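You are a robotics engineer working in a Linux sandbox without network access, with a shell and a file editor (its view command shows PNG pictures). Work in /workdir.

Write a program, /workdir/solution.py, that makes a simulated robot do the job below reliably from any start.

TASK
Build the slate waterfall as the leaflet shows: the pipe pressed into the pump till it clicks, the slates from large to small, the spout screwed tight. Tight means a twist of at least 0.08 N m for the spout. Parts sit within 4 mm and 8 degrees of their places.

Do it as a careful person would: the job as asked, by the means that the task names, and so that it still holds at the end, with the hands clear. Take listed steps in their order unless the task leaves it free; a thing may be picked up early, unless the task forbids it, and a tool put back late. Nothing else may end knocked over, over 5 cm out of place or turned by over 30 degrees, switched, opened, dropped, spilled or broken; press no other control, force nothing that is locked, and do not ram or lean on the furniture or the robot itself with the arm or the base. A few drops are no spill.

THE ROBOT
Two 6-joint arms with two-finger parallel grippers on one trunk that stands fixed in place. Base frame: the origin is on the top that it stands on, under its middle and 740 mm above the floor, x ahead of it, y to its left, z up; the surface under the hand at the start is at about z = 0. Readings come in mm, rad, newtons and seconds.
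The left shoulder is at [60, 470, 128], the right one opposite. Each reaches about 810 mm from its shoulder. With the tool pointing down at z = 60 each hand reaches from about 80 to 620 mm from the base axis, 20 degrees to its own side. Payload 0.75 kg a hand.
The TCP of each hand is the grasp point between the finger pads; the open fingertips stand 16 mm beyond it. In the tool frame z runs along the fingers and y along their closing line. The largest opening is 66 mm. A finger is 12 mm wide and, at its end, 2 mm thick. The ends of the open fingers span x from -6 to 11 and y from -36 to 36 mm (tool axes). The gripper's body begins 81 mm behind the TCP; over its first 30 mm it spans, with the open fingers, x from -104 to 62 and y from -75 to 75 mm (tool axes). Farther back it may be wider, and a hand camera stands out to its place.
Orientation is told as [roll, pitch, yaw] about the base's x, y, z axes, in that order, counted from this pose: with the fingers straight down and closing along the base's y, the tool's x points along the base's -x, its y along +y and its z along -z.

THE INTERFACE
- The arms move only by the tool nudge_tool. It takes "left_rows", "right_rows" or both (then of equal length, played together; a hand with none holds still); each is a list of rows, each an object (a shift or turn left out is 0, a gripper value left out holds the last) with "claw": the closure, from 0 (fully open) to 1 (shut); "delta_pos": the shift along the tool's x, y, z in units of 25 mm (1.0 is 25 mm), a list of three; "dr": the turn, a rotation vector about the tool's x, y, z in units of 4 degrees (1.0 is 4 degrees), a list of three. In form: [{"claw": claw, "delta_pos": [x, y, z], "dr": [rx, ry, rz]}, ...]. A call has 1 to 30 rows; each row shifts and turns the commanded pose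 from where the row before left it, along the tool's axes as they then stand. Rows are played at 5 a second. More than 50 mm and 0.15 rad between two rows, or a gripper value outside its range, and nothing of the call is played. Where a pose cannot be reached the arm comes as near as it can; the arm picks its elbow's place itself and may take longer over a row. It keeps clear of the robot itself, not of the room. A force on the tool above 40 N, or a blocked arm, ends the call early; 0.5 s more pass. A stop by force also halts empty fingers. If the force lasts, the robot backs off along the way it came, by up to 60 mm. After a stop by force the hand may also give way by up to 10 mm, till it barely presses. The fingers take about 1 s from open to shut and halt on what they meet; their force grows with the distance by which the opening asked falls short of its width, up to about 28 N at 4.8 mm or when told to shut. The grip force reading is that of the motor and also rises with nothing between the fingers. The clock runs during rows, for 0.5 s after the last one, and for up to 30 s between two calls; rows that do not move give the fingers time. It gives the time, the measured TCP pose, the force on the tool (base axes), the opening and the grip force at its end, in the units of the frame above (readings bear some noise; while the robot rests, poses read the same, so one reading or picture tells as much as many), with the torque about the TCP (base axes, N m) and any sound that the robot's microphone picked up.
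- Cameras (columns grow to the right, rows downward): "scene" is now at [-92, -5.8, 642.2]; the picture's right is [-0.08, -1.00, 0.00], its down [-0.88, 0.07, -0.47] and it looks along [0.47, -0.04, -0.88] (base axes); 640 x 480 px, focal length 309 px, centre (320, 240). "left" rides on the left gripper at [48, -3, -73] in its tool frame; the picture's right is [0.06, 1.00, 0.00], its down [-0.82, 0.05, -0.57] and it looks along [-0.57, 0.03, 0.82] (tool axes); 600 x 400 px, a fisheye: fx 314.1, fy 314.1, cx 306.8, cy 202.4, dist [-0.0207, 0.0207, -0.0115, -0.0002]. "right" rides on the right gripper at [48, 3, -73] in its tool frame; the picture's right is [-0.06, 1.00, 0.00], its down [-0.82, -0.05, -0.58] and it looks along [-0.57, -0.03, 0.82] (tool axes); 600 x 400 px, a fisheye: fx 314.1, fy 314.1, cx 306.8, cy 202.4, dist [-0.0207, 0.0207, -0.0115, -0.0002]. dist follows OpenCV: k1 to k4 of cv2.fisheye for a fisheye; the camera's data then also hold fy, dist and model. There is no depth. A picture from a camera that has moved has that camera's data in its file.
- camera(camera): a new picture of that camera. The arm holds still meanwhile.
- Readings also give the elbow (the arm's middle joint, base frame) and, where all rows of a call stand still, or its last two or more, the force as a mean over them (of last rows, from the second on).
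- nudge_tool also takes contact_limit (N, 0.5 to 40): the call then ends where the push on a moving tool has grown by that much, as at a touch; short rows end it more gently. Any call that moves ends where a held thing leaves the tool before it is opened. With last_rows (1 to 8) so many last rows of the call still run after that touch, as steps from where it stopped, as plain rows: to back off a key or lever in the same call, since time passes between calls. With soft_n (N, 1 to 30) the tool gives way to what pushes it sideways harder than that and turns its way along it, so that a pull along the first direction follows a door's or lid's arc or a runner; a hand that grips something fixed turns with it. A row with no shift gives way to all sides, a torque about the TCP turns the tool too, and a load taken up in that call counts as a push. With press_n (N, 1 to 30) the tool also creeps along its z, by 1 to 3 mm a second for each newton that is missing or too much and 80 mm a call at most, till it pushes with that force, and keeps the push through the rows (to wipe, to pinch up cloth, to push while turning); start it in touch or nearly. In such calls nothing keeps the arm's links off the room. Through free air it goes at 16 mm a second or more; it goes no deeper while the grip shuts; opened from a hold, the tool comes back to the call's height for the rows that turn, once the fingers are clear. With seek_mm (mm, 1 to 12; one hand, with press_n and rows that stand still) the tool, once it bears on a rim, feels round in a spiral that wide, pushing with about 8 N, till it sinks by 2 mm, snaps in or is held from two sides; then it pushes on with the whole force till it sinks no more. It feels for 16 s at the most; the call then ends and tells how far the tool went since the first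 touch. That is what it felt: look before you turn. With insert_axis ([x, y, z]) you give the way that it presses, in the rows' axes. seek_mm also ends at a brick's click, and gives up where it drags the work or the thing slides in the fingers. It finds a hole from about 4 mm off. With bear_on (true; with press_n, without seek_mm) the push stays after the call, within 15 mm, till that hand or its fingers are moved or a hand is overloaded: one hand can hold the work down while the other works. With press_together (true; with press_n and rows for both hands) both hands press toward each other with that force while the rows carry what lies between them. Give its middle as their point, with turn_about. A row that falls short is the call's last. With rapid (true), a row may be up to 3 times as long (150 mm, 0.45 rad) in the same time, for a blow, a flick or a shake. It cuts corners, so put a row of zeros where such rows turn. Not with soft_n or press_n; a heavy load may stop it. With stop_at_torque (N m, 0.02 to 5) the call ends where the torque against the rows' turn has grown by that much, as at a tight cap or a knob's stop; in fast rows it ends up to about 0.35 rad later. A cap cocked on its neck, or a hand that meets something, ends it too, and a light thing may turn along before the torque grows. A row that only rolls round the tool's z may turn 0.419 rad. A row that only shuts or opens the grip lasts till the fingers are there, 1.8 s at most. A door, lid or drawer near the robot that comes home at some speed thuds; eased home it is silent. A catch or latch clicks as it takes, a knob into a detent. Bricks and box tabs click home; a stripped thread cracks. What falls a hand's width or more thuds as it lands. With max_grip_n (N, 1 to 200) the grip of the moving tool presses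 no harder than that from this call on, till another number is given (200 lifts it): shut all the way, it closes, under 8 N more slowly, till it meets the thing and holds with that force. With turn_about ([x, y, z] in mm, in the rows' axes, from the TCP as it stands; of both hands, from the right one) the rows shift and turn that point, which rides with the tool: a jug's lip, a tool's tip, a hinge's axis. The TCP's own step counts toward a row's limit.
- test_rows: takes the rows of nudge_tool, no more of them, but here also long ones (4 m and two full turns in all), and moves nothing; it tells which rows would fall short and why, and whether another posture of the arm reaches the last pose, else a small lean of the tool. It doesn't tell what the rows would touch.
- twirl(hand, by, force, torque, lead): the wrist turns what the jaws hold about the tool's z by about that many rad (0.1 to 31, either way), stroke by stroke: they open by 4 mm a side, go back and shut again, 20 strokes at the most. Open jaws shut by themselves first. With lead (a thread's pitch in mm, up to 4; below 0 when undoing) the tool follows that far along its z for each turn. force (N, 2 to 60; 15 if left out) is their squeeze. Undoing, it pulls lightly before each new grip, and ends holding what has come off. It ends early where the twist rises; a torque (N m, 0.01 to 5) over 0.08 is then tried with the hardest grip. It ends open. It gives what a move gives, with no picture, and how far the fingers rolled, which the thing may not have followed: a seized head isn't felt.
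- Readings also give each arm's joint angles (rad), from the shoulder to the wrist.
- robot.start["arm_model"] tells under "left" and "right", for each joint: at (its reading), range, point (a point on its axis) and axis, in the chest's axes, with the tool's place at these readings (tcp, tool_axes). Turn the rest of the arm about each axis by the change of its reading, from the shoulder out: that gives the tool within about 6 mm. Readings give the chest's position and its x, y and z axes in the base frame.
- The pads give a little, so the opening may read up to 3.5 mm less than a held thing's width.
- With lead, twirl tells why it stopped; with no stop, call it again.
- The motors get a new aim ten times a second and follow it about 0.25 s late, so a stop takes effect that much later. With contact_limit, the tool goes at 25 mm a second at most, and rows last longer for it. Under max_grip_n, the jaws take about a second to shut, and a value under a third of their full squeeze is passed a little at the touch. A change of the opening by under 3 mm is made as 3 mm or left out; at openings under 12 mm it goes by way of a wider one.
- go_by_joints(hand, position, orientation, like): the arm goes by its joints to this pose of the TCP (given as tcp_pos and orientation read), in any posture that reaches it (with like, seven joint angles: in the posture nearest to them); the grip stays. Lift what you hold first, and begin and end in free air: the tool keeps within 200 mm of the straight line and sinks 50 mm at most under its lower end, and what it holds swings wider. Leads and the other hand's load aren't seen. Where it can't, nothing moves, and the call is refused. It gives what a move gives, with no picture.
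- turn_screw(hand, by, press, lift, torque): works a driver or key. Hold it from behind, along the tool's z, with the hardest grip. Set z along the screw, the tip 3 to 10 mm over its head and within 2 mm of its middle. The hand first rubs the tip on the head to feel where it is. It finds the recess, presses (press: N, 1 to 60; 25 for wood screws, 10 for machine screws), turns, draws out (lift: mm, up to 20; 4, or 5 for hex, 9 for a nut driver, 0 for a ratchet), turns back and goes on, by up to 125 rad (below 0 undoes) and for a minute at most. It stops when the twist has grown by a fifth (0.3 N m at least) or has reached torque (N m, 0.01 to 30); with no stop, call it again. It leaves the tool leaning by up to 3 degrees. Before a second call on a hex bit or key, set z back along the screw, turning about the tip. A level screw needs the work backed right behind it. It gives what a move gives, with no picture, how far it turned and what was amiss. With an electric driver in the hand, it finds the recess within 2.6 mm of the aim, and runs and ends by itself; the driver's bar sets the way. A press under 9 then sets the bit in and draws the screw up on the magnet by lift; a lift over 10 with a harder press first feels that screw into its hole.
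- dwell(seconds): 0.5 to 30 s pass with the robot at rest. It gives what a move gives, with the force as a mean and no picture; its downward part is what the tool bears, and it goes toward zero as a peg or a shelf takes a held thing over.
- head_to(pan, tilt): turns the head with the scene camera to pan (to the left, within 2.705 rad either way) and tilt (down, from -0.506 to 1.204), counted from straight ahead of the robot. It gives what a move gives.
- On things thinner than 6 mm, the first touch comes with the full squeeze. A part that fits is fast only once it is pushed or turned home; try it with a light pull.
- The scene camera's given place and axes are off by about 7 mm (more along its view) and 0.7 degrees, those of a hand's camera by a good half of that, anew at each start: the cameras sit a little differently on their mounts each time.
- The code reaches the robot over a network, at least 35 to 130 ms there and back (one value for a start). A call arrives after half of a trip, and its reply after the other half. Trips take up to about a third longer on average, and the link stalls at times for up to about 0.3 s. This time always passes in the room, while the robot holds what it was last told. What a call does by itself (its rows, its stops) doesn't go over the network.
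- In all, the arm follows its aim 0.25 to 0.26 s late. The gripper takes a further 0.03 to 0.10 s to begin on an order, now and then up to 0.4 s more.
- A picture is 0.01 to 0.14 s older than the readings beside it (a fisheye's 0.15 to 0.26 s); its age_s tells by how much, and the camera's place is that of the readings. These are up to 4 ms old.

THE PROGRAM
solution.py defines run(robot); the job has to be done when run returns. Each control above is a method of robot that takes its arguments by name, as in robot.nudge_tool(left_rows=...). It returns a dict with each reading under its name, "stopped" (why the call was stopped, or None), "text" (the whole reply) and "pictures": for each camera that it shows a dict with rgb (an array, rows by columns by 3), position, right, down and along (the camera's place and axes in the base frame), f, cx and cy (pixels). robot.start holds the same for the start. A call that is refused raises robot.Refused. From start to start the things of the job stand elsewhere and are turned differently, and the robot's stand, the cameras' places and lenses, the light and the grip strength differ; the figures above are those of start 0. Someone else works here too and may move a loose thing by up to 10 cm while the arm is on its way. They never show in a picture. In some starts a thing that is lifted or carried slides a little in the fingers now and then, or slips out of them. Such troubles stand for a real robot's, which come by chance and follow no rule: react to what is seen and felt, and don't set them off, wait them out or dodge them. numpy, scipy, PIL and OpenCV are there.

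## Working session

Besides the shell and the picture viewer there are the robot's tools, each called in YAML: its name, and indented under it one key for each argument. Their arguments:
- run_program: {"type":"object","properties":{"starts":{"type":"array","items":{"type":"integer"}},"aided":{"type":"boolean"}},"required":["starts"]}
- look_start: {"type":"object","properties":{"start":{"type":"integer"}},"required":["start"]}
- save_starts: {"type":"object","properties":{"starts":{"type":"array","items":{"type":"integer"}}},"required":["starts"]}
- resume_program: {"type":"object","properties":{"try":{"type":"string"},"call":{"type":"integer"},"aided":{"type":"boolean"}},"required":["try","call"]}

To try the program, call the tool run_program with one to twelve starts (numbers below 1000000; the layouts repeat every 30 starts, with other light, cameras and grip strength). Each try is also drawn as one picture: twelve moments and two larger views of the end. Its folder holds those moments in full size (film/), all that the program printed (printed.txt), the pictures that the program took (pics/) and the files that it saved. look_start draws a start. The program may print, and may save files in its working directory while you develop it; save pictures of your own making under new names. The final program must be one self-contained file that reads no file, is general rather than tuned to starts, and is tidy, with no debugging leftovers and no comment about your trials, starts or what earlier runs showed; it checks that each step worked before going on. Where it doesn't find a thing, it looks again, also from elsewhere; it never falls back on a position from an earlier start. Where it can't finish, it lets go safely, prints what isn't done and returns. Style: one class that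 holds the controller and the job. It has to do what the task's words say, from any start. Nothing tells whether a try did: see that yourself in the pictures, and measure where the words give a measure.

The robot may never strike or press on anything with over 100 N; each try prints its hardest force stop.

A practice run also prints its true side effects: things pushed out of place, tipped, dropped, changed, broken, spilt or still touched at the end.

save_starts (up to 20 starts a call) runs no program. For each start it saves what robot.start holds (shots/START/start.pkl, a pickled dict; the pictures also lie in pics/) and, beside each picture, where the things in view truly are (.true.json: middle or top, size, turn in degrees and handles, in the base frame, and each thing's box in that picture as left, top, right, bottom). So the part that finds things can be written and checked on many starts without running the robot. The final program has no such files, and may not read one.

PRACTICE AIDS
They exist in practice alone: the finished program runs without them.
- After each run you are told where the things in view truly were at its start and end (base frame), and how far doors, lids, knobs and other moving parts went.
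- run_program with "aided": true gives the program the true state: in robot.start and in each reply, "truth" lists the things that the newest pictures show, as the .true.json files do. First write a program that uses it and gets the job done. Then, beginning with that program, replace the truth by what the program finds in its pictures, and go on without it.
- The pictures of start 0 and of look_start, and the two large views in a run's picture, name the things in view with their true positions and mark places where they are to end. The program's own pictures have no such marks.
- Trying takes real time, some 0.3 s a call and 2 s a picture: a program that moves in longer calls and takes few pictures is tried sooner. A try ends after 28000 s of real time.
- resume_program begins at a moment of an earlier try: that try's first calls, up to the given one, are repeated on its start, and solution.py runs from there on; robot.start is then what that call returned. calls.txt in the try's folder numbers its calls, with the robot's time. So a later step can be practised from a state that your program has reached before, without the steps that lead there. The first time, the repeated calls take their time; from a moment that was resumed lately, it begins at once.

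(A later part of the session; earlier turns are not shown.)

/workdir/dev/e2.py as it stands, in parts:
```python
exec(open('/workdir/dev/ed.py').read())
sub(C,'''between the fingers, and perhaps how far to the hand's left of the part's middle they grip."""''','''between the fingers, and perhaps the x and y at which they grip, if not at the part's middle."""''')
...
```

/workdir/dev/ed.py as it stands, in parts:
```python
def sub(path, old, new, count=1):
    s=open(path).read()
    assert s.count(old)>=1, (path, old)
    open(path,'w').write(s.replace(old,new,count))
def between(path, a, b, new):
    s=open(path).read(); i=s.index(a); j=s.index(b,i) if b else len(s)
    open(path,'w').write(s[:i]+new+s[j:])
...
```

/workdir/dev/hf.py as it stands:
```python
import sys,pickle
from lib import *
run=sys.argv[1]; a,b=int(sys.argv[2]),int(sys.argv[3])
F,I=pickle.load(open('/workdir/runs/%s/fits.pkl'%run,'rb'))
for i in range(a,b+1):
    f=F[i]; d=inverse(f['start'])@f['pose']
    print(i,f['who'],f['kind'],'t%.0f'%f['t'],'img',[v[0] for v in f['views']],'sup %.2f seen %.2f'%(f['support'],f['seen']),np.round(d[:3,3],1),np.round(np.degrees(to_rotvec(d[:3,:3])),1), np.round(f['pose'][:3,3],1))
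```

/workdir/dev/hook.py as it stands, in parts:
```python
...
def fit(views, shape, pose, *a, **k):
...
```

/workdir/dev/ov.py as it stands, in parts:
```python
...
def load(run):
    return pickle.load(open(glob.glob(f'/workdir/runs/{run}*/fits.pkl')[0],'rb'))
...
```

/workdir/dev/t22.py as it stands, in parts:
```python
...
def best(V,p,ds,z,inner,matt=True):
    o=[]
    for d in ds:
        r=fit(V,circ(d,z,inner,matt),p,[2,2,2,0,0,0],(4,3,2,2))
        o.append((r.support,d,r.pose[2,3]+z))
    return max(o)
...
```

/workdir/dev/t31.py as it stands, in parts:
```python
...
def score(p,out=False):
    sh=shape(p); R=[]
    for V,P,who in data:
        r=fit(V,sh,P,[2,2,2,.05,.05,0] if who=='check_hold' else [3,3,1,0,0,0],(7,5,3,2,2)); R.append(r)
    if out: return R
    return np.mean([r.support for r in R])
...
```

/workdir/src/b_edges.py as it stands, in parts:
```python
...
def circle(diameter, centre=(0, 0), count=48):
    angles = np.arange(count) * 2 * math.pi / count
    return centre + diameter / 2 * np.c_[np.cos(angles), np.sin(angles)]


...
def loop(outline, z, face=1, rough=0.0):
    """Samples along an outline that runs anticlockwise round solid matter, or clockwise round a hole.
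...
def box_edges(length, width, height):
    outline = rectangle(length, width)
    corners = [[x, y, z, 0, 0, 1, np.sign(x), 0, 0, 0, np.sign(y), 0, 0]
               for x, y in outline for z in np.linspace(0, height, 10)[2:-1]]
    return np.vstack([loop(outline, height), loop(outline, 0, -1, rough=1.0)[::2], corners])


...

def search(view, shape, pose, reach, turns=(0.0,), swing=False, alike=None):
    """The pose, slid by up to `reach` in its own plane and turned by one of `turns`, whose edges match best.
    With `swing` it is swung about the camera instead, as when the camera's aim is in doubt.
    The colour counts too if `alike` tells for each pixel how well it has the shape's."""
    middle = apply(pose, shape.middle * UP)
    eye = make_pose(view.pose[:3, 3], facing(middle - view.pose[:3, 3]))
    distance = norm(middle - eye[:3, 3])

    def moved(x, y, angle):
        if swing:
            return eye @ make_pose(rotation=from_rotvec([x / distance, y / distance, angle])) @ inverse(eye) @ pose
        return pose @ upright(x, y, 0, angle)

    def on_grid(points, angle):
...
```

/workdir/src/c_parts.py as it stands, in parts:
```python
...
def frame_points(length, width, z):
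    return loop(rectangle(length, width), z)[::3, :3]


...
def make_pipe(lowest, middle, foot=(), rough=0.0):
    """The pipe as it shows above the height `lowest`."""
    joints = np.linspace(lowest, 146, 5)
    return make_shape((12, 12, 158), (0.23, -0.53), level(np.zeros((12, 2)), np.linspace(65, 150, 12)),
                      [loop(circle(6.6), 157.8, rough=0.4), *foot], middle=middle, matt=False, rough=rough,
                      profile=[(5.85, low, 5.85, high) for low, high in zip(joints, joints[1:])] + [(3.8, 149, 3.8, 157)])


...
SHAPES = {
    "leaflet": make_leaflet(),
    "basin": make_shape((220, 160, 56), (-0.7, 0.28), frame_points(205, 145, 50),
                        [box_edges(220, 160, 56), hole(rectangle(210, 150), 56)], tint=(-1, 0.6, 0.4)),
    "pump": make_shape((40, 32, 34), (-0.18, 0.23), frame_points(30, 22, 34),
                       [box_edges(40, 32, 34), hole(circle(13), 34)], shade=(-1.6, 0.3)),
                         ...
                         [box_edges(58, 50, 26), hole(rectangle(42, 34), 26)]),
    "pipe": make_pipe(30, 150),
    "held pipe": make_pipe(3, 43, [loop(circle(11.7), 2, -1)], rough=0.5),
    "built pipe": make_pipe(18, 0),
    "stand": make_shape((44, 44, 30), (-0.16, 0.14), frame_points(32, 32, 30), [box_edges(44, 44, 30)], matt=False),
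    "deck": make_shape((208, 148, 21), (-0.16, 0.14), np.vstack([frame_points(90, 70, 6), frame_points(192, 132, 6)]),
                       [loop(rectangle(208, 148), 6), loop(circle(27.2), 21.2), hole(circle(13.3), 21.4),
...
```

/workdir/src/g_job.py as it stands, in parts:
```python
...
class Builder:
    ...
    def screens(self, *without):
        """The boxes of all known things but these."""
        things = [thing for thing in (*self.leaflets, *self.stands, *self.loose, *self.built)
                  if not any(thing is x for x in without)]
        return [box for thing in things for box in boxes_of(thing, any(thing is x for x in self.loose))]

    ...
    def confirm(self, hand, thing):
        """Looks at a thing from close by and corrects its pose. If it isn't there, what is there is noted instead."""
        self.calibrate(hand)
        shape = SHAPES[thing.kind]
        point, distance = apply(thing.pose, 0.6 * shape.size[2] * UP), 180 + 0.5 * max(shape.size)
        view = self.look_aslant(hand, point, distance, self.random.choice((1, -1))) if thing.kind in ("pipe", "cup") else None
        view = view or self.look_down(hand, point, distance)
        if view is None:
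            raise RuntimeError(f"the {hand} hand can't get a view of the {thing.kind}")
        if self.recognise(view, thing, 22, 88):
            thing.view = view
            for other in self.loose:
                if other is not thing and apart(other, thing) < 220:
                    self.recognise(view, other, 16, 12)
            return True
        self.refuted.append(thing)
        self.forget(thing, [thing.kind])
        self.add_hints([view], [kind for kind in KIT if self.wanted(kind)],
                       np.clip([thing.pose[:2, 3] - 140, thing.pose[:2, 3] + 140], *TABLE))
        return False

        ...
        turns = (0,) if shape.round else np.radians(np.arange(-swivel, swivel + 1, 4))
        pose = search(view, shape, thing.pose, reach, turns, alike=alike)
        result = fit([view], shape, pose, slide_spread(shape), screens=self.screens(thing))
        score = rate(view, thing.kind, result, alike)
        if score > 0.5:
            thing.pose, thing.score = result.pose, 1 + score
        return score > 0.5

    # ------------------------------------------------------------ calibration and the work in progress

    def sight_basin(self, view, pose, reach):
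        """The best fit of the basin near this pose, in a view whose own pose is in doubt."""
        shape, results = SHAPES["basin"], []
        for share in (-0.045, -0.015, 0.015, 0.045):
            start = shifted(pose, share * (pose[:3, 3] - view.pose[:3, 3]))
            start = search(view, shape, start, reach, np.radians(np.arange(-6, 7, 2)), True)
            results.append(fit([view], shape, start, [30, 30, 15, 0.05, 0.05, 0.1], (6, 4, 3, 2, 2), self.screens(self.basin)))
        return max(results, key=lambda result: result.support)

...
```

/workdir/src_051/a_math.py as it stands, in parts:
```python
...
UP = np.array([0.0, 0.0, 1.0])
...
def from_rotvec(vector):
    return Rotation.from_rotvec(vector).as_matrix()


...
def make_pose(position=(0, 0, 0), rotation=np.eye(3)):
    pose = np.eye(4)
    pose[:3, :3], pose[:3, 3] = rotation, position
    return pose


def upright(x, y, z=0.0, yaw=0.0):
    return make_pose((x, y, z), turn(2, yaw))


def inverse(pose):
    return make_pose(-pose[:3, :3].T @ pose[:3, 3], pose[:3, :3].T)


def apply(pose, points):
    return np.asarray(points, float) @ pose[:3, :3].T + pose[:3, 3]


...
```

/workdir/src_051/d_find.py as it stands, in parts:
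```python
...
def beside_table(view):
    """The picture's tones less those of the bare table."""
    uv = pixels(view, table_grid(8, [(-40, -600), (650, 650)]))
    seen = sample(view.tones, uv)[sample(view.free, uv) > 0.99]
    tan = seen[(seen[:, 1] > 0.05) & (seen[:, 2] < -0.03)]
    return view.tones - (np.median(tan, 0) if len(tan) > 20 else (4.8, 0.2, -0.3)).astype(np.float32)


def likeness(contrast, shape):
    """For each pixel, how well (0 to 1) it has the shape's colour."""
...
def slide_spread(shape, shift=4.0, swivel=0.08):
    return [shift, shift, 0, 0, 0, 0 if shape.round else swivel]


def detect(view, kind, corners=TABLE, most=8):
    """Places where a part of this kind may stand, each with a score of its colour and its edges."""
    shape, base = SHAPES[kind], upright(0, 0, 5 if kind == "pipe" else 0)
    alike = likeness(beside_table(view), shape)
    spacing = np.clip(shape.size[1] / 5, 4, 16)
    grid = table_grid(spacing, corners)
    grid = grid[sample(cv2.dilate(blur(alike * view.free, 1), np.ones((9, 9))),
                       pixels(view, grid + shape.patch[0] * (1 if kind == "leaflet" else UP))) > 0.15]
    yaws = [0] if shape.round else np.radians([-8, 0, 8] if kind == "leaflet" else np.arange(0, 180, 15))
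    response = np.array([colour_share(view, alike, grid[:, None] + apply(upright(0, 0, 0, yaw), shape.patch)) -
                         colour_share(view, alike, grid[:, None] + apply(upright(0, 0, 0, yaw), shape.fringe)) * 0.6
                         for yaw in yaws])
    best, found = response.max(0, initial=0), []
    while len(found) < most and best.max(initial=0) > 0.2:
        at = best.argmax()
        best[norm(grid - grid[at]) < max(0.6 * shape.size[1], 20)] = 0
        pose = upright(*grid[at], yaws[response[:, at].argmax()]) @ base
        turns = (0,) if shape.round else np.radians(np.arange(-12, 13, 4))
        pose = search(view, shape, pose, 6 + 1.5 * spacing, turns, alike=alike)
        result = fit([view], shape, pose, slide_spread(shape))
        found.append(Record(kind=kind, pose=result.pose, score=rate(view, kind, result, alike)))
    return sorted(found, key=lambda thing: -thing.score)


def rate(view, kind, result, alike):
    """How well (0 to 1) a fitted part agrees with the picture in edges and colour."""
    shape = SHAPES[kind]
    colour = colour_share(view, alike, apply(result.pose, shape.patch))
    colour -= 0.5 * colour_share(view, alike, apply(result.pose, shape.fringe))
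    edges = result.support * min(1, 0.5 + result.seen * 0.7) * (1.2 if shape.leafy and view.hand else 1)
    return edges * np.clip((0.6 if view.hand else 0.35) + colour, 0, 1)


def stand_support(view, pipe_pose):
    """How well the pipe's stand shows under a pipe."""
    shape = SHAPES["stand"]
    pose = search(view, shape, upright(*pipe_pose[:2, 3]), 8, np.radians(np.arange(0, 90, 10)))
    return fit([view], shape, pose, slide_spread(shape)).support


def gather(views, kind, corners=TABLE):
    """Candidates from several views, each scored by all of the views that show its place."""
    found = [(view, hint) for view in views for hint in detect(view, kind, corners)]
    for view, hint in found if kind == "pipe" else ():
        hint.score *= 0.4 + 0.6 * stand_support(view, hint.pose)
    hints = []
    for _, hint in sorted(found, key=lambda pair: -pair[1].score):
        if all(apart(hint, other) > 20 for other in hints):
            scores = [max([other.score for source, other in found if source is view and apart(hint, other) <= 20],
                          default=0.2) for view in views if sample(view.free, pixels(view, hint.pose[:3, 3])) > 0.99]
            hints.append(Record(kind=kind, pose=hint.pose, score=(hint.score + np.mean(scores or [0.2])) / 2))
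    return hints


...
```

View /workdir/view/a.png

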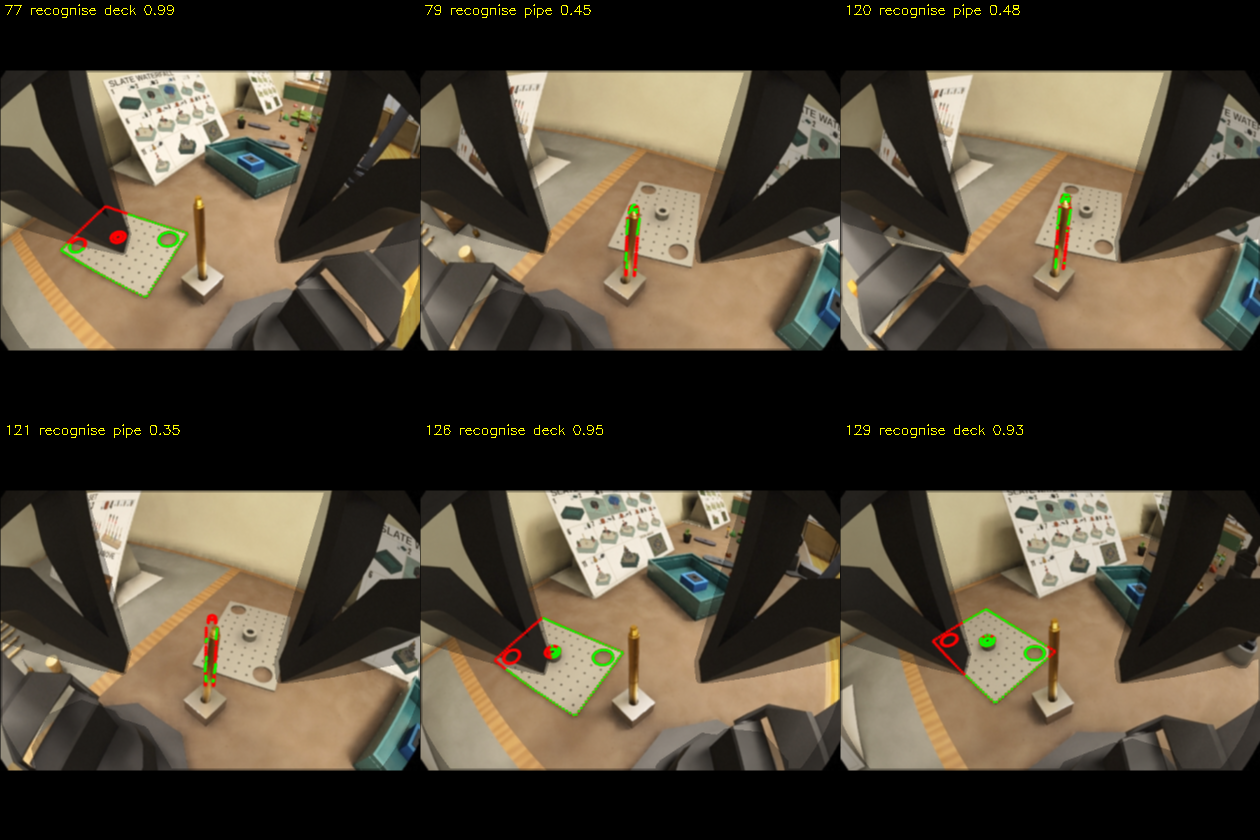

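```bash
cd /workdir; sed -n 1,48p runs/053_start159/log.txt | cut -c1-300; python3 - <<'E'
import json,glob
for f in glob.glob('shots/9/pics/*scene*.true.json'):
    for t in json.load(open(f)):
        if t['name'] in('riser pipe','filter jacket'): print(t)
E
cd dev; python3 hf.py 053_start159 52 64
```

```text
  18 survey -> leaflets [array([473. ,  51.3]), array([ 456.9, -830.2]), array([295.4, 962.9])] smallest(113,85)0.97 jacket(196,363)0.97 middle(100,-255)0.96 small(590,-293)0.96 deck(399,443)0.96 largest(284,-195)0.96 large(417,-366)0.95 spacer(199,-329)0.89 spacer(213,-114)0.88 spout(170,-238)0.86 
  94 calibrated left [0.26, 0.3, 0.34, 0.32, 0.35, 0.4, 0.33, 0.29, 0.3] [ 0.2 -0.2 -0.2 -2.1 -1.5  2.4] [-6.9 -1.4  6.5]
 104 inspect -> left basin (301.7 49.9 0.1 y153.6 t0.0) true waterfall basin [299.0, 54.0, 28.0] y-26
 104 install ======== pump
 110 confirm -> True left pump (318.5 294.0 0.0 y110.5 t0.0) 1.96 #41 true cordless pump [314.0, 298.0, 17.0] y110
 110 pick pump left lean 18 w 32 cost 2.5 from (318.5 294.0 0.0 y-69.5 t0.0) to (301.7 49.9 6.0 y-26.4 t0.0)
 117 fit#42 approach pump sup 0.90 seen 0.98 n89 moved [ 0.1  0.4 -0.2] [0.  0.  0.2]
 125 steps 60:-0.6,0.9,-0.9|3 50:-1.3,-0.1,-0.7|3 42:-0.0,0.7,-0.2|2 35:-0.2,0.3,-0.6|2 29:-0.5,-0.1,0.2|2 24:0.4,0.6,-0.4|2 20:0.5,0.6,0.2|2
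 132 check_hold -> #43 sup 0.90 moved [ 0.4 -0.8  0.4] [ 0.3 -0.  -0.4] at (317.2 293.7 99.4 y-70.0 t0.2) w31.7
 132 pick -> width 31.7
 132 place left
 137 check_hold -> #44 sup 0.76 moved [-0.  0. -0.] [-0.  0. -0.] at (301.6 48.8 98.5 y-26.5 t0.2) w31.7
 141 check_hold -> #45 sup 0.81 moved [-0.  0. -0.] [-0.  0. -0.] at (300.7 50.7 39.1 y-26.3 t0.5) w31.7
 141 fit#46 check_guide basin sup 0.94 seen 0.22 n48 moved [0.  0.2 0. ] [0.  0.  0.1]
 141 fit#47 check_guide basin sup 0.94 seen 0.22 n48 moved [-0.  0. -0.] [0. 0. 0.]
 145 lower -> 36:-0.6,0.7,-1.9|0 30:-0.8,0.6,-0.1|1 25:-0.7,0.3,-1.7|2 21:0.9,1.0,-1.4|1 18:-0.5,-0.2,0.7|1
 149 enter -> True after 4 steps: 17:-1.1,0.5,-0.6|1 14:0.4,1.2,-1.1|2 10:0.2,-0.1,-0.3|1 8:-0.0,-0.4,-0.0|2
 151 lower -> CONTACT 7:-0.0,-0.2,0.5|-1 4:0.5,-0.7,2.0|6 1:0.7,-0.7,5.0|7
 151 insert -> True rel (0.9 -0.3 -0.0 y-0.0 t0.5)
 167 measure -> pump seen True #53 sup 0.90 rel (-0.1 0.3 6.0 y-179.7 t0.4)
 167 inspect -> left basin (301.8 49.9 -0.0 y153.5 t0.0) true waterfall basin [299.0, 54.0, 28.0] y-26
 167 review -> None
 167 install ======== jacket
 174 confirm -> True left jacket (196.0 349.4 0.0 y175.6 t0.0) 1.96 #56 true filter jacket [190.0, 352.0, 13.0] y-4
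 174 pick jacket left lean 24 w 50 cost 6.3 from (196.0 349.4 0.0 y175.6 t0.0) to (301.8 49.4 12.0 y-26.2 t0.0)
 186 REPLY nudge_tool stopped in row 7 (left hand): the force on the tool passed its limit at 42 N (the readings are from after the stop); the commanded pose is now the measured one ['stops so far: 1, the hardest at 42 N']
 186 TROUBLE in pick the left arm was stopped: stopped in row 7 (left hand): the force on the tool passed its limit at 42 N (the readings are from after the stop); the commanded pose is now the measured one
 186 recover 
 192 install ======== jacket
 202 confirm -> True left jacket (196.1 349.4 0.0 y175.6 t0.0) 1.96 #59 true filter jacket [190.0, 352.0, 13.0] y-4
 202 pick jacket left lean 24 w 50 cost 6.9 from (196.1 349.4 0.0 y175.6 t0.0) to (301.8 49.4 12.0 y-26.2 t0.0)
 214 REPLY nudge_tool stopped in row 7 (left hand): the force on the tool passed its limit at 42 N (the readings are from after the stop); the commanded pose is now the measured one ['stops so far: 2, the hardest at 42 N']
 214 TROUBLE in pick the left arm was stopped: stopped in row 7 (left hand): the force on the tool passed its limit at 42 N (the readings are from after the stop); the commanded pose is now the measured one
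 214 recover 
 219 install ======== jacket
 229 confirm -> True left jacket (196.1 349.4 0.0 y175.6 t0.0) 1.97 #62 true filter jacket [190.0, 352.0, 13.0] y-4
 229 plan_relay -> left lean 10 w 50 cost 9.1 from (196.1 349.4 0.0 y-4.4 t0.0) to (75.0 225.0 0.0 y-90.0 t0.0)
 229 pick jacket left lean 10 w 50 cost 7.8 from (196.1 349.4 0.0 y-4.4 t0.0) to (301.8 49.4 12.0 y-26.2 t0.0)
 252 fit#63 approach jacket sup 0.96 seen 1.00 n128 moved [0.1 0.3 0.1] [0.  0.  0.1]
 259 steps 53:-0.2,0.5,-0.5|2 43:-0.2,0.1,0.1|2 35:-0.9,0.6,0.0|2 28:-0.1,-0.2,-0.1|3 22:0.1,0.7,0.2|3 17:0.2,-0.1,-0.4|1 13:-0.2,0.1,0.3|2
 266 check_hold -> #64 sup 0.90 moved [ 0.4 -0.5 -0.3] [ 0.2 -0.7  0.4] at (196.6 349.9 99.4 y-4.3 t0.5) w49.7
 266 pick -> width 49.7
 266 place left
 272 check_hold -> #65 sup 0.90 moved [-0. -0. -0.] [-0. -0.  0.] at (300.6 49.5 100.1 y-26.2 t0.2) w49.7
 275 check_hold -> #66 sup 0.89 moved [ 0. -0.  0.] [-0. -0. -0.] at (301.0 49.0 68.8 y-26.4 t0.3) w49.7
 275 fit#67 check_guide basin sup 0.96 seen 0.34 n73 moved [ 0.  -0.3 -0.1] [0. 0. 0.]
 275 fit#68 check_guide pump sup 0.75 seen 0.20 n18 moved [0.2 0.2 0. ] [-0. -0. -0.]
 279 lower -> 64:-1.3,0.2,-0.3|2 58:0.4,0.5,-0.4|2 53:0.7,0.6,-0.9|2 49:0.4,0.3,-0.4|1 46:0.3,0.0,-0.4|2
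52 inspect basin t167 img [21] sup 0.81 seen 0.72 [ 0.2 -0.1 -0.1] [-0.1  0.1  0.1] [301.5  50.    0.1]
53 <genexpr> pump t167 img [20, 21] sup 0.90 seen 1.00 [ 0.1 -0.3  0. ] [0.3 0.2 0.3] [301.7  49.6   6. ]
54 recognise jacket t174 img [22] sup 0.96 seen 1.00 [ 0.2 -0.2  0. ] [ 0.   0.  -0.3] [196.  349.4   0. ]
55 recognise deck t174 img [22] sup 0.89 seen 0.96 [-0.2  0.1  0. ] [ 0.   0.  -0.2] [397.2 432.4   0. ]
56 recognise pipe t174 img [22] sup 0.25 seen 0.90 [-1.5 -0.6  0. ] [0. 0. 0.] [225.4 416.6   5. ]
57 recognise jacket t202 img [23] sup 0.96 seen 1.00 [-0. -0.  0.] [ 0.  0. -0.] [196.1 349.4   0. ]
58 recognise deck t202 img [23] sup 0.91 seen 0.98 [-0.6 -0.   0. ] [0. 0. 0.] [397.4 432.4   0. ]
59 recognise pipe t202 img [23] sup 0.32 seen 1.00 [-1.1 -1.   0. ] [0. 0. 0.] [226.6 417.    5. ]
60 recognise jacket t229 img [24] sup 0.97 seen 1.00 [-0.1  0.   0. ] [ 0.  0. -0.] [196.1 349.4   0. ]
61 recognise deck t229 img [24] sup 0.91 seen 0.98 [ 0.1 -0.1  0. ] [ 0.  0. -0.] [397.5 432.3   0. ]
62 recognise pipe t229 img [24] sup 0.29 seen 0.99 [-0.3 -0.8  0. ] [0. 0. 0.] [227.9 418.2   5. ]
63 approach jacket t252 img [24, 25] sup 0.96 seen 1.00 [0.1 0.3 0.1] [0.  0.  0.1] [196.  349.2   0.1]
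64 fitted jacket t266 img [26] sup 0.94 seen 0.84 [ 0.4 -0.5 -0.3] [ 0.2 -0.7  0.4] [196.6 349.9  99.4]Traceback (most recent call last):
  File "<stdin>", line 4, in <module>
TypeError: string indices must be integers, not 'str'
```

View /workdir/runs/053_start159/film.png

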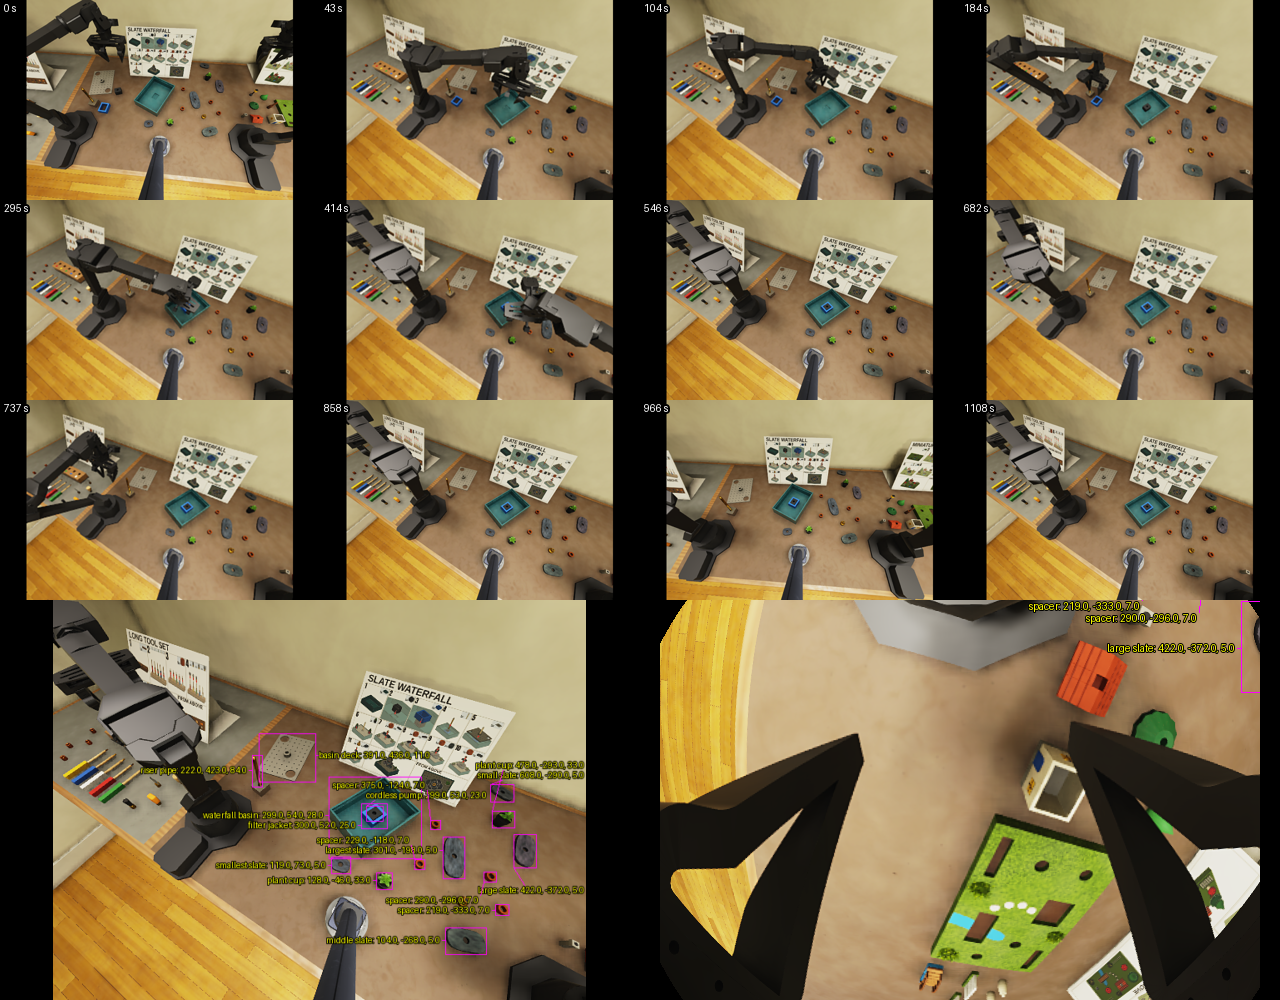

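```bash
cd /workdir; python3 - <<'E'
import json,glob
for n in range(0,30):
  for f in glob.glob(f'shots/{n}/pics/*scene*.true.json'):
    d=json.load(open(f))
    for t in (d if isinstance(d,list) else [x for v in d.values() if isinstance(v,list) for x in v]):
        if isinstance(t,dict) and t.get('name') in('riser pipe',): print(n,t)
E
cd dev; python3 ov.py 053_start159 56f 56 59 62
```

```text
0 {'name': 'riser pipe', 'centre': [158.0, 322.0, 84.0], 'size': [12.0, 12.0, 158.0], 'yaw': -101.0, 'tilt': 0, 'foot_top_z': [5.0, 163.0], 'box': [122, 259, 163, 289]}
1 {'name': 'riser pipe', 'centre': [242.0, 485.0, 84.0], 'size': [12.0, 12.0, 158.0], 'yaw': -124.0, 'tilt': 0, 'foot_top_z': [5.0, 163.0], 'box': [141, 178, 174, 211]}
2 {'name': 'riser pipe', 'centre': [214.0, 358.0, 84.0], 'size': [12.0, 12.0, 158.0], 'yaw': -60.0, 'tilt': 0, 'foot_top_z': [5.0, 163.0], 'box': [133, 214, 169, 248]}
3 {'name': 'riser pipe', 'centre': [264.0, 284.0, 84.0], 'size': [12.0, 12.0, 158.0], 'yaw': -118.0, 'tilt': 0, 'foot_top_z': [5.0, 163.0], 'box': [152, 224, 184, 262]}
4 {'name': 'riser pipe', 'centre': [274.0, 248.0, 84.0], 'size': [12.0, 12.0, 158.0], 'yaw': -101.0, 'tilt': 0, 'foot_top_z': [5.0, 163.0], 'box': [164, 187, 195, 228]}
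5 {'name': 'riser pipe', 'centre': [281.0, 443.0, 84.0], 'size': [12.0, 12.0, 158.0], 'yaw': -92.0, 'tilt': 0, 'foot_top_z': [5.0, 163.0], 'box': [119, 172, 155, 214]}
6 {'name': 'riser pipe', 'centre': [279.0, 533.0, 84.0], 'size': [12.0, 12.0, 158.0], 'yaw': -126.0, 'tilt': 0, 'foot_top_z': [5.0, 163.0], 'box': [186, 108, 211, 151]}
7 {'name': 'riser pipe', 'centre': [204.0, 520.0, 84.0], 'size': [12.0, 12.0, 158.0], 'yaw': -69.0, 'tilt': 4, 'foot_top_z': [5.0, 163.0], 'box': [178, 142, 207, 180]}
8 {'name': 'riser pipe', 'centre': [177.0, 257.0, 84.0], 'size': [12.0, 12.0, 158.0], 'yaw': -119.0, 'tilt': 0, 'foot_top_z': [5.0, 163.0], 'box': [141, 275, 178, 310]}
9 {'name': 'riser pipe', 'centre': [217.0, 421.0, 84.0], 'size': [12.0, 12.0, 158.0], 'yaw': -101.0, 'tilt': 4, 'foot_top_z': [5.0, 163.0], 'box': [112, 189, 149, 228]}
10 {'name': 'riser pipe', 'centre': [187.0, 370.0, 84.0], 'size': [12.0, 12.0, 158.0], 'yaw': -118.0, 'tilt': 0, 'foot_top_z': [5.0, 163.0], 'box': [120, 276, 157, 307]}
11 {'name': 'riser pipe', 'centre': [156.0, 325.0, 84.0], 'size': [12.0, 12.0, 158.0], 'yaw': -62.0, 'tilt': 0, 'foot_top_z': [5.0, 163.0], 'box': [153, 211, 187, 243]}
12 {'name': 'riser pipe', 'centre': [283.0, 354.0, 84.0], 'size': [12.0, 12.0, 158.0], 'yaw': -68.0, 'tilt': 0, 'foot_top_z': [5.0, 163.0], 'box': [124, 213, 161, 248]}
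13 {'name': 'riser pipe', 'centre': [254.0, 324.0, 84.0], 'size': [12.0, 12.0, 158.0], 'yaw': -76.0, 'tilt': 0, 'foot_top_z': [5.0, 163.0], 'box': [155, 210, 186, 252]}
14 {'name': 'riser pipe', 'centre': [231.0, 300.0, 84.0], 'size': [12.0, 12.0, 158.0], 'yaw': -103.0, 'tilt': 0, 'foot_top_z': [5.0, 163.0], 'box': [177, 209, 205, 239]}
15 {'name': 'riser pipe', 'centre': [228.0, 593.0, 84.0], 'size': [12.0, 12.0, 158.0], 'yaw': -87.0, 'tilt': 0, 'foot_top_z': [5.0, 163.0], 'box': [205, 185, 223, 220]}
16 {'name': 'riser pipe', 'centre': [261.0, 462.0, 84.0], 'size': [12.0, 12.0, 158.0], 'yaw': -98.0, 'tilt': 0, 'foot_top_z': [5.0, 163.0], 'box': [109, 142, 148, 186]}
17 {'name': 'riser pipe', 'centre': [250.0, 562.0, 84.0], 'size': [12.0, 12.0, 158.0], 'yaw': -97.0, 'tilt': 0, 'foot_top_z': [5.0, 163.0], 'box': [120, 148, 156, 187]}
18 {'name': 'riser pipe', 'centre': [180.0, 328.0, 84.0], 'size': [12.0, 12.0, 158.0], 'yaw': -106.0, 'tilt': 0, 'foot_top_z': [5.0, 163.0], 'box': [143, 253, 178, 282]}
19 {'name': 'riser pipe', 'centre': [273.0, 376.0, 84.0], 'size': [12.0, 12.0, 158.0], 'yaw': -80.0, 'tilt': 0, 'foot_top_z': [5.0, 163.0], 'box': [180, 209, 206, 240]}
20 {'name': 'riser pipe', 'centre': [222.0, 330.0, 84.0], 'size': [12.0, 12.0, 158.0], 'yaw': -64.0, 'tilt': 0, 'foot_top_z': [5.0, 163.0], 'box': [146, 214, 183, 241]}
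21 {'name': 'riser pipe', 'centre': [222.0, 294.0, 84.0], 'size': [12.0, 12.0, 158.0], 'yaw': -91.0, 'tilt': 0, 'foot_top_z': [5.0, 163.0], 'box': [190, 233, 216, 261]}
22 {'name': 'riser pipe', 'centre': [196.0, 356.0, 84.0], 'size': [12.0, 12.0, 158.0], 'yaw': -112.0, 'tilt': 0, 'foot_top_z': [5.0, 163.0], 'box': [152, 232, 184, 261]}
23 {'name': 'riser pipe', 'centre': [204.0, 371.0, 84.0], 'size': [12.0, 12.0, 158.0], 'yaw': -112.0, 'tilt': 0, 'foot_top_z': [5.0, 163.0], 'box': [166, 183, 197, 216]}
24 {'name': 'riser pipe', 'centre': [160.0, 271.0, 84.0], 'size': [12.0, 12.0, 158.0], 'yaw': -95.0, 'tilt': 0, 'foot_top_z': [5.0, 163.0], 'box': [189, 252, 215, 283]}
25 {'name': 'riser pipe', 'centre': [272.0, 479.0, 84.0], 'size': [12.0, 12.0, 158.0], 'yaw': -81.0, 'tilt': 0, 'foot_top_z': [5.0, 163.0], 'box': [101, 141, 140, 185]}
26 {'name': 'riser pipe', 'centre': [289.0, 375.0, 84.0], 'size': [12.0, 12.0, 158.0], 'yaw': -73.0, 'tilt': 0, 'foot_top_z': [5.0, 163.0], 'box': [123, 187, 158, 228]}
27 {'name': 'riser pipe', 'centre': [247.0, 262.0, 84.0], 'size': [12.0, 12.0, 158.0], 'yaw': -103.0, 'tilt': 0, 'foot_top_z': [5.0, 163.0], 'box': [185, 230, 212, 263]}
28 {'name': 'riser pipe', 'centre': [243.0, 589.0, 84.0], 'size': [12.0, 12.0, 158.0], 'yaw': -71.0, 'tilt': 0, 'foot_top_z': [5.0, 163.0], 'box': [147, 182, 176, 218]}
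29 {'name': 'riser pipe', 'centre': [271.0, 380.0, 84.0], 'size': [12.0, 12.0, 158.0], 'yaw': -120.0, 'tilt': 0, 'foot_top_z': [5.0, 163.0], 'box': [151, 151, 184, 194]}
```

View /workdir/view/a.png

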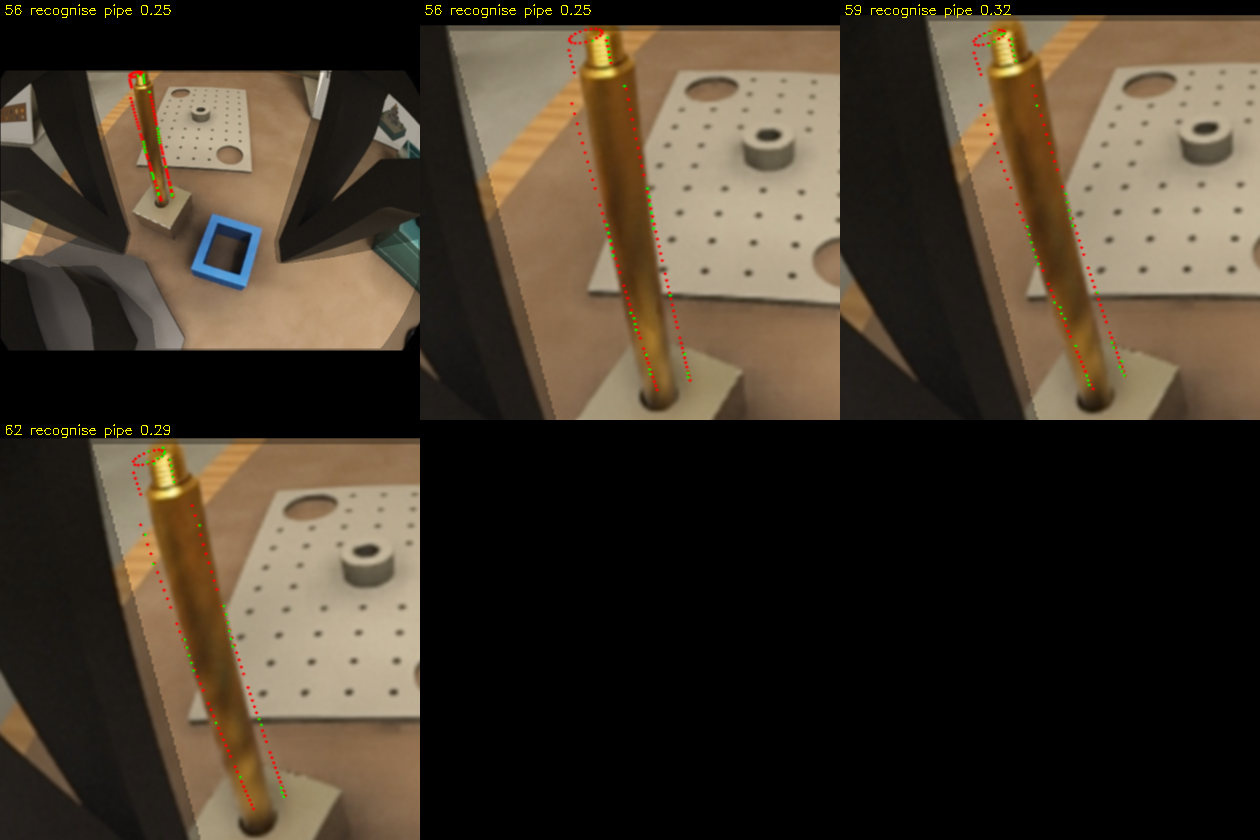

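```bash
cd /workdir; cp -r src src_054; cat > /tmp/e1.py <<'E'
exec(open('/workdir/dev/ed.py').read())
sub(B,'''def search(view, shape, pose, reach, turns=(0.0,), swing=False, alike=None):
    """The pose, slid by up to `reach` in its own plane and turned by one of `turns`, whose edges match best.
    With `swing` it is swung about the camera instead, as when the camera's aim is in doubt.
    The colour counts too if `alike` tells for each pixel how well it has the shape's."""
    middle = apply(pose, shape.middle * UP)
''','''def search(view, shape, pose, reach, turns=(0.0,), alike=None, motion="slide"):
    """The pose, moved by up to `reach` mm and turned by one of `turns`, whose edges match best. The `motion` is
    a slide in its own plane, a lean, or a swing about the camera, as when the camera's aim is in doubt.
    The colour counts too if `alike` tells for each pixel how well it has the shape's."""
    middle, pivot = apply(pose, shape.middle * UP), upright(0, 0, shape.middle)
''')
sub(B,'''        if swing:
            return eye @ make_pose(rotation=from_rotvec([x / distance, y / distance, angle])) @ inverse(eye) @ pose
''','''        if motion == "swing":
            return eye @ make_pose(rotation=from_rotvec([x / distance, y / distance, angle])) @ inverse(eye) @ pose
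        if motion == "lean":
            return pose @ pivot @ make_pose(rotation=from_rotvec(np.array([x, y, 0]) / shape.size[2])) @ inverse(pivot)
''')
sub(G,'np.radians(np.arange(-6, 7, 2)), True)','np.radians(np.arange(-6, 7, 2)), motion="swing")')
sub(C,'"pipe": make_pipe(30, 150),','"pipe": make_pipe(30, 12),')
sub(C,'[loop(circle(11.7), 2, -1)], rough=0.5)','[loop(circle(11.7), 2, -1)] * 2, rough=0.5)')
sub(C,'''frame_points(32, 32, 30), [box_edges(44, 44, 30)], matt=False),''','''frame_points(32, 32, 30), [box_edges(44, 44, 30)],
                        matt=False),''')
between(D,'        turns = (0,) if shape.round else np.radians(np.arange(-12, 13, 4))','def rate(','''        found.append(locate(view, kind, pose, 6 + 1.5 * spacing, 12, alike))
    return sorted(found, key=lambda thing: -thing.score)


def locate(view, kind, pose, reach, swivel, alike, screens=()):
    """The best fit of a part within `reach` mm and `swivel` degrees of a pose, with its score.
    Of the pipe, the stand is looked for first, and then the lean that the pipe has in it."""
    shape, backing = SHAPES[kind], 1.0
    if kind == "pipe":
        stand = locate(view, "stand", upright(*pose[:2, 3]), reach + 16, 44, likeness(beside_table(view), SHAPES["stand"]))
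        pose = search(view, shape, upright(*stand.pose[:2, 3], 5), 26, alike=alike, motion="lean")
        spread, backing = [0.8, 0.8, 0, 0.03, 0.03, 0], 0.4 + 0.6 * stand.support
    else:
        turns = (0,) if shape.round else np.radians(np.arange(-swivel, swivel + 1, 4))
        pose, spread = search(view, shape, pose, reach, turns, alike), slide_spread(shape)
    result = fit([view], shape, pose, spread, screens=screens)
    return Record(kind=kind, pose=result.pose, support=result.support, score=backing * rate(view, kind, result, alike))


''')
between(D,'def stand_support','def gather','')
sub(D,'''    for view, hint in found if kind == "pipe" else ():
        hint.score *= 0.4 + 0.6 * stand_support(view, hint.pose)
''','')
between(G,'        shape = SHAPES[thing.kind]\n        alike = likeness(beside_table(view), shape)','    # ------------------------------------------------------------ calibration and','''        alike = likeness(beside_table(view), SHAPES[thing.kind])
        found = locate(view, thing.kind, thing.pose, reach, swivel, alike, self.screens(thing))
        if found.score > 0.5:
            thing.pose, thing.score = found.pose, 1 + found.score
        return found.score > 0.5

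''')
E
cat dev/ed.py; python3 /tmp/e1.py; sed -n '/^def detect/,/^def rate/p' src/d_find.py; ls dev/*.py
```

```text
def sub(path, old, new, count=1):
    s=open(path).read()
    assert s.count(old)>=1, (path, old)
    open(path,'w').write(s.replace(old,new,count))
def between(path, a, b, new):
    s=open(path).read(); i=s.index(a); j=s.index(b,i) if b else len(s)
    open(path,'w').write(s[:i]+new+s[j:])
A,B,C,D,E,F,G=['/workdir/src/'+n+'.py' for n in 'a_math b_edges c_parts d_find e_adjust f_space g_job'.split()]
H='/workdir/dev/hook.py'
def detect(view, kind, corners=TABLE, most=8):
    """Places where a part of this kind may stand, each with a score of its colour and its edges."""
    shape, base = SHAPES[kind], upright(0, 0, 5 if kind == "pipe" else 0)
    alike = likeness(beside_table(view), shape)
    spacing = np.clip(shape.size[1] / 5, 4, 16)
    grid = table_grid(spacing, corners)
    grid = grid[sample(cv2.dilate(blur(alike * view.free, 1), np.ones((9, 9))),
                       pixels(view, grid + shape.patch[0] * (1 if kind == "leaflet" else UP))) > 0.15]
    yaws = [0] if shape.round else np.radians([-8, 0, 8] if kind == "leaflet" else np.arange(0, 180, 15))
    response = np.array([colour_share(view, alike, grid[:, None] + apply(upright(0, 0, 0, yaw), shape.patch)) -
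                         colour_share(view, alike, grid[:, None] + apply(upright(0, 0, 0, yaw), shape.fringe)) * 0.6
                         for yaw in yaws])
    best, found = response.max(0, initial=0), []
    while len(found) < most and best.max(initial=0) > 0.2:
        at = best.argmax()
        best[norm(grid - grid[at]) < max(0.6 * shape.size[1], 20)] = 0
        pose = upright(*grid[at], yaws[response[:, at].argmax()]) @ base
        found.append(locate(view, kind, pose, 6 + 1.5 * spacing, 12, alike))
    return sorted(found, key=lambda thing: -thing.score)


def locate(view, kind, pose, reach, swivel, alike, screens=()):
    """The best fit of a part within `reach` mm and `swivel` degrees of a pose, with its score.
    Of the pipe, the stand is looked for first, and then the lean that the pipe has in it."""
    shape, backing = SHAPES[kind], 1.0
    if kind == "pipe":
        stand = locate(view, "stand", upright(*pose[:2, 3]), reach + 16, 44, likeness(beside_table(view), SHAPES["stand"]))
        pose = search(view, shape, upright(*stand.pose[:2, 3], 5), 26, alike=alike, motion="lean")
        spread, backing = [0.8, 0.8, 0, 0.03, 0.03, 0], 0.4 + 0.6 * stand.support
    else:
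        turns = (0,) if shape.round else np.radians(np.arange(-swivel, swivel + 1, 4))
        pose, spread = search(view, shape, pose, reach, turns, alike), slide_spread(shape)
    result = fit([view], shape, pose, spread, screens=screens)
    return Record(kind=kind, pose=result.pose, support=result.support, score=backing * rate(view, kind, result, alike))


def rate(view, kind, result, alike):
dev/base_explore.py
dev/collect.py
dev/e1.py
dev/e2.py
dev/ed.py
dev/exp1.py
dev/exp10.py
dev/exp11.py
dev/exp12.py
dev/exp2.py
dev/exp3.py
dev/exp4.py
dev/exp5.py
dev/exp6.py
dev/exp7.py
dev/exp8.py
dev/exp9.py
dev/exp_sc.py
dev/fitm.py
dev/fitm2.py
dev/hf.py
dev/holds.py
dev/hook.py
dev/kin.py
dev/kin0.py
dev/lib.py
dev/lst.py
dev/mc.py
dev/mont.py
dev/motion_test.py
dev/oracle.py
dev/ov.py
dev/plan.py
dev/plan2.py
dev/pnpdeck.py
dev/rehold.py
dev/sc.py
dev/sc2.py
dev/sc3.py
dev/sc4.py
dev/sc5.py
dev/sc6.py
dev/sc7.py
dev/sc8.py
dev/scan.py
dev/shapes0.py
dev/showlog.py
dev/t.py
dev/t1.py
dev/t10.py
dev/t11.py
dev/t12.py
dev/t13.py
dev/t14.py
dev/t15.py
dev/t16.py
dev/t17.py
dev/t18.py
dev/t19.py
dev/t2.py
dev/t20.py
dev/t21.py
dev/t22.py
dev/t3.py
dev/t30.py
dev/t31.py
dev/t32.py
dev/t33.py
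dev/t34.py
dev/t35.py
dev/t36.py
dev/t37.py
dev/t4.py
dev/t40.py
dev/t41.py
dev/t42.py
dev/t5.py
dev/t5b.py
dev/t6.py
dev/t7.py
dev/t8.py
dev/t9.py
```

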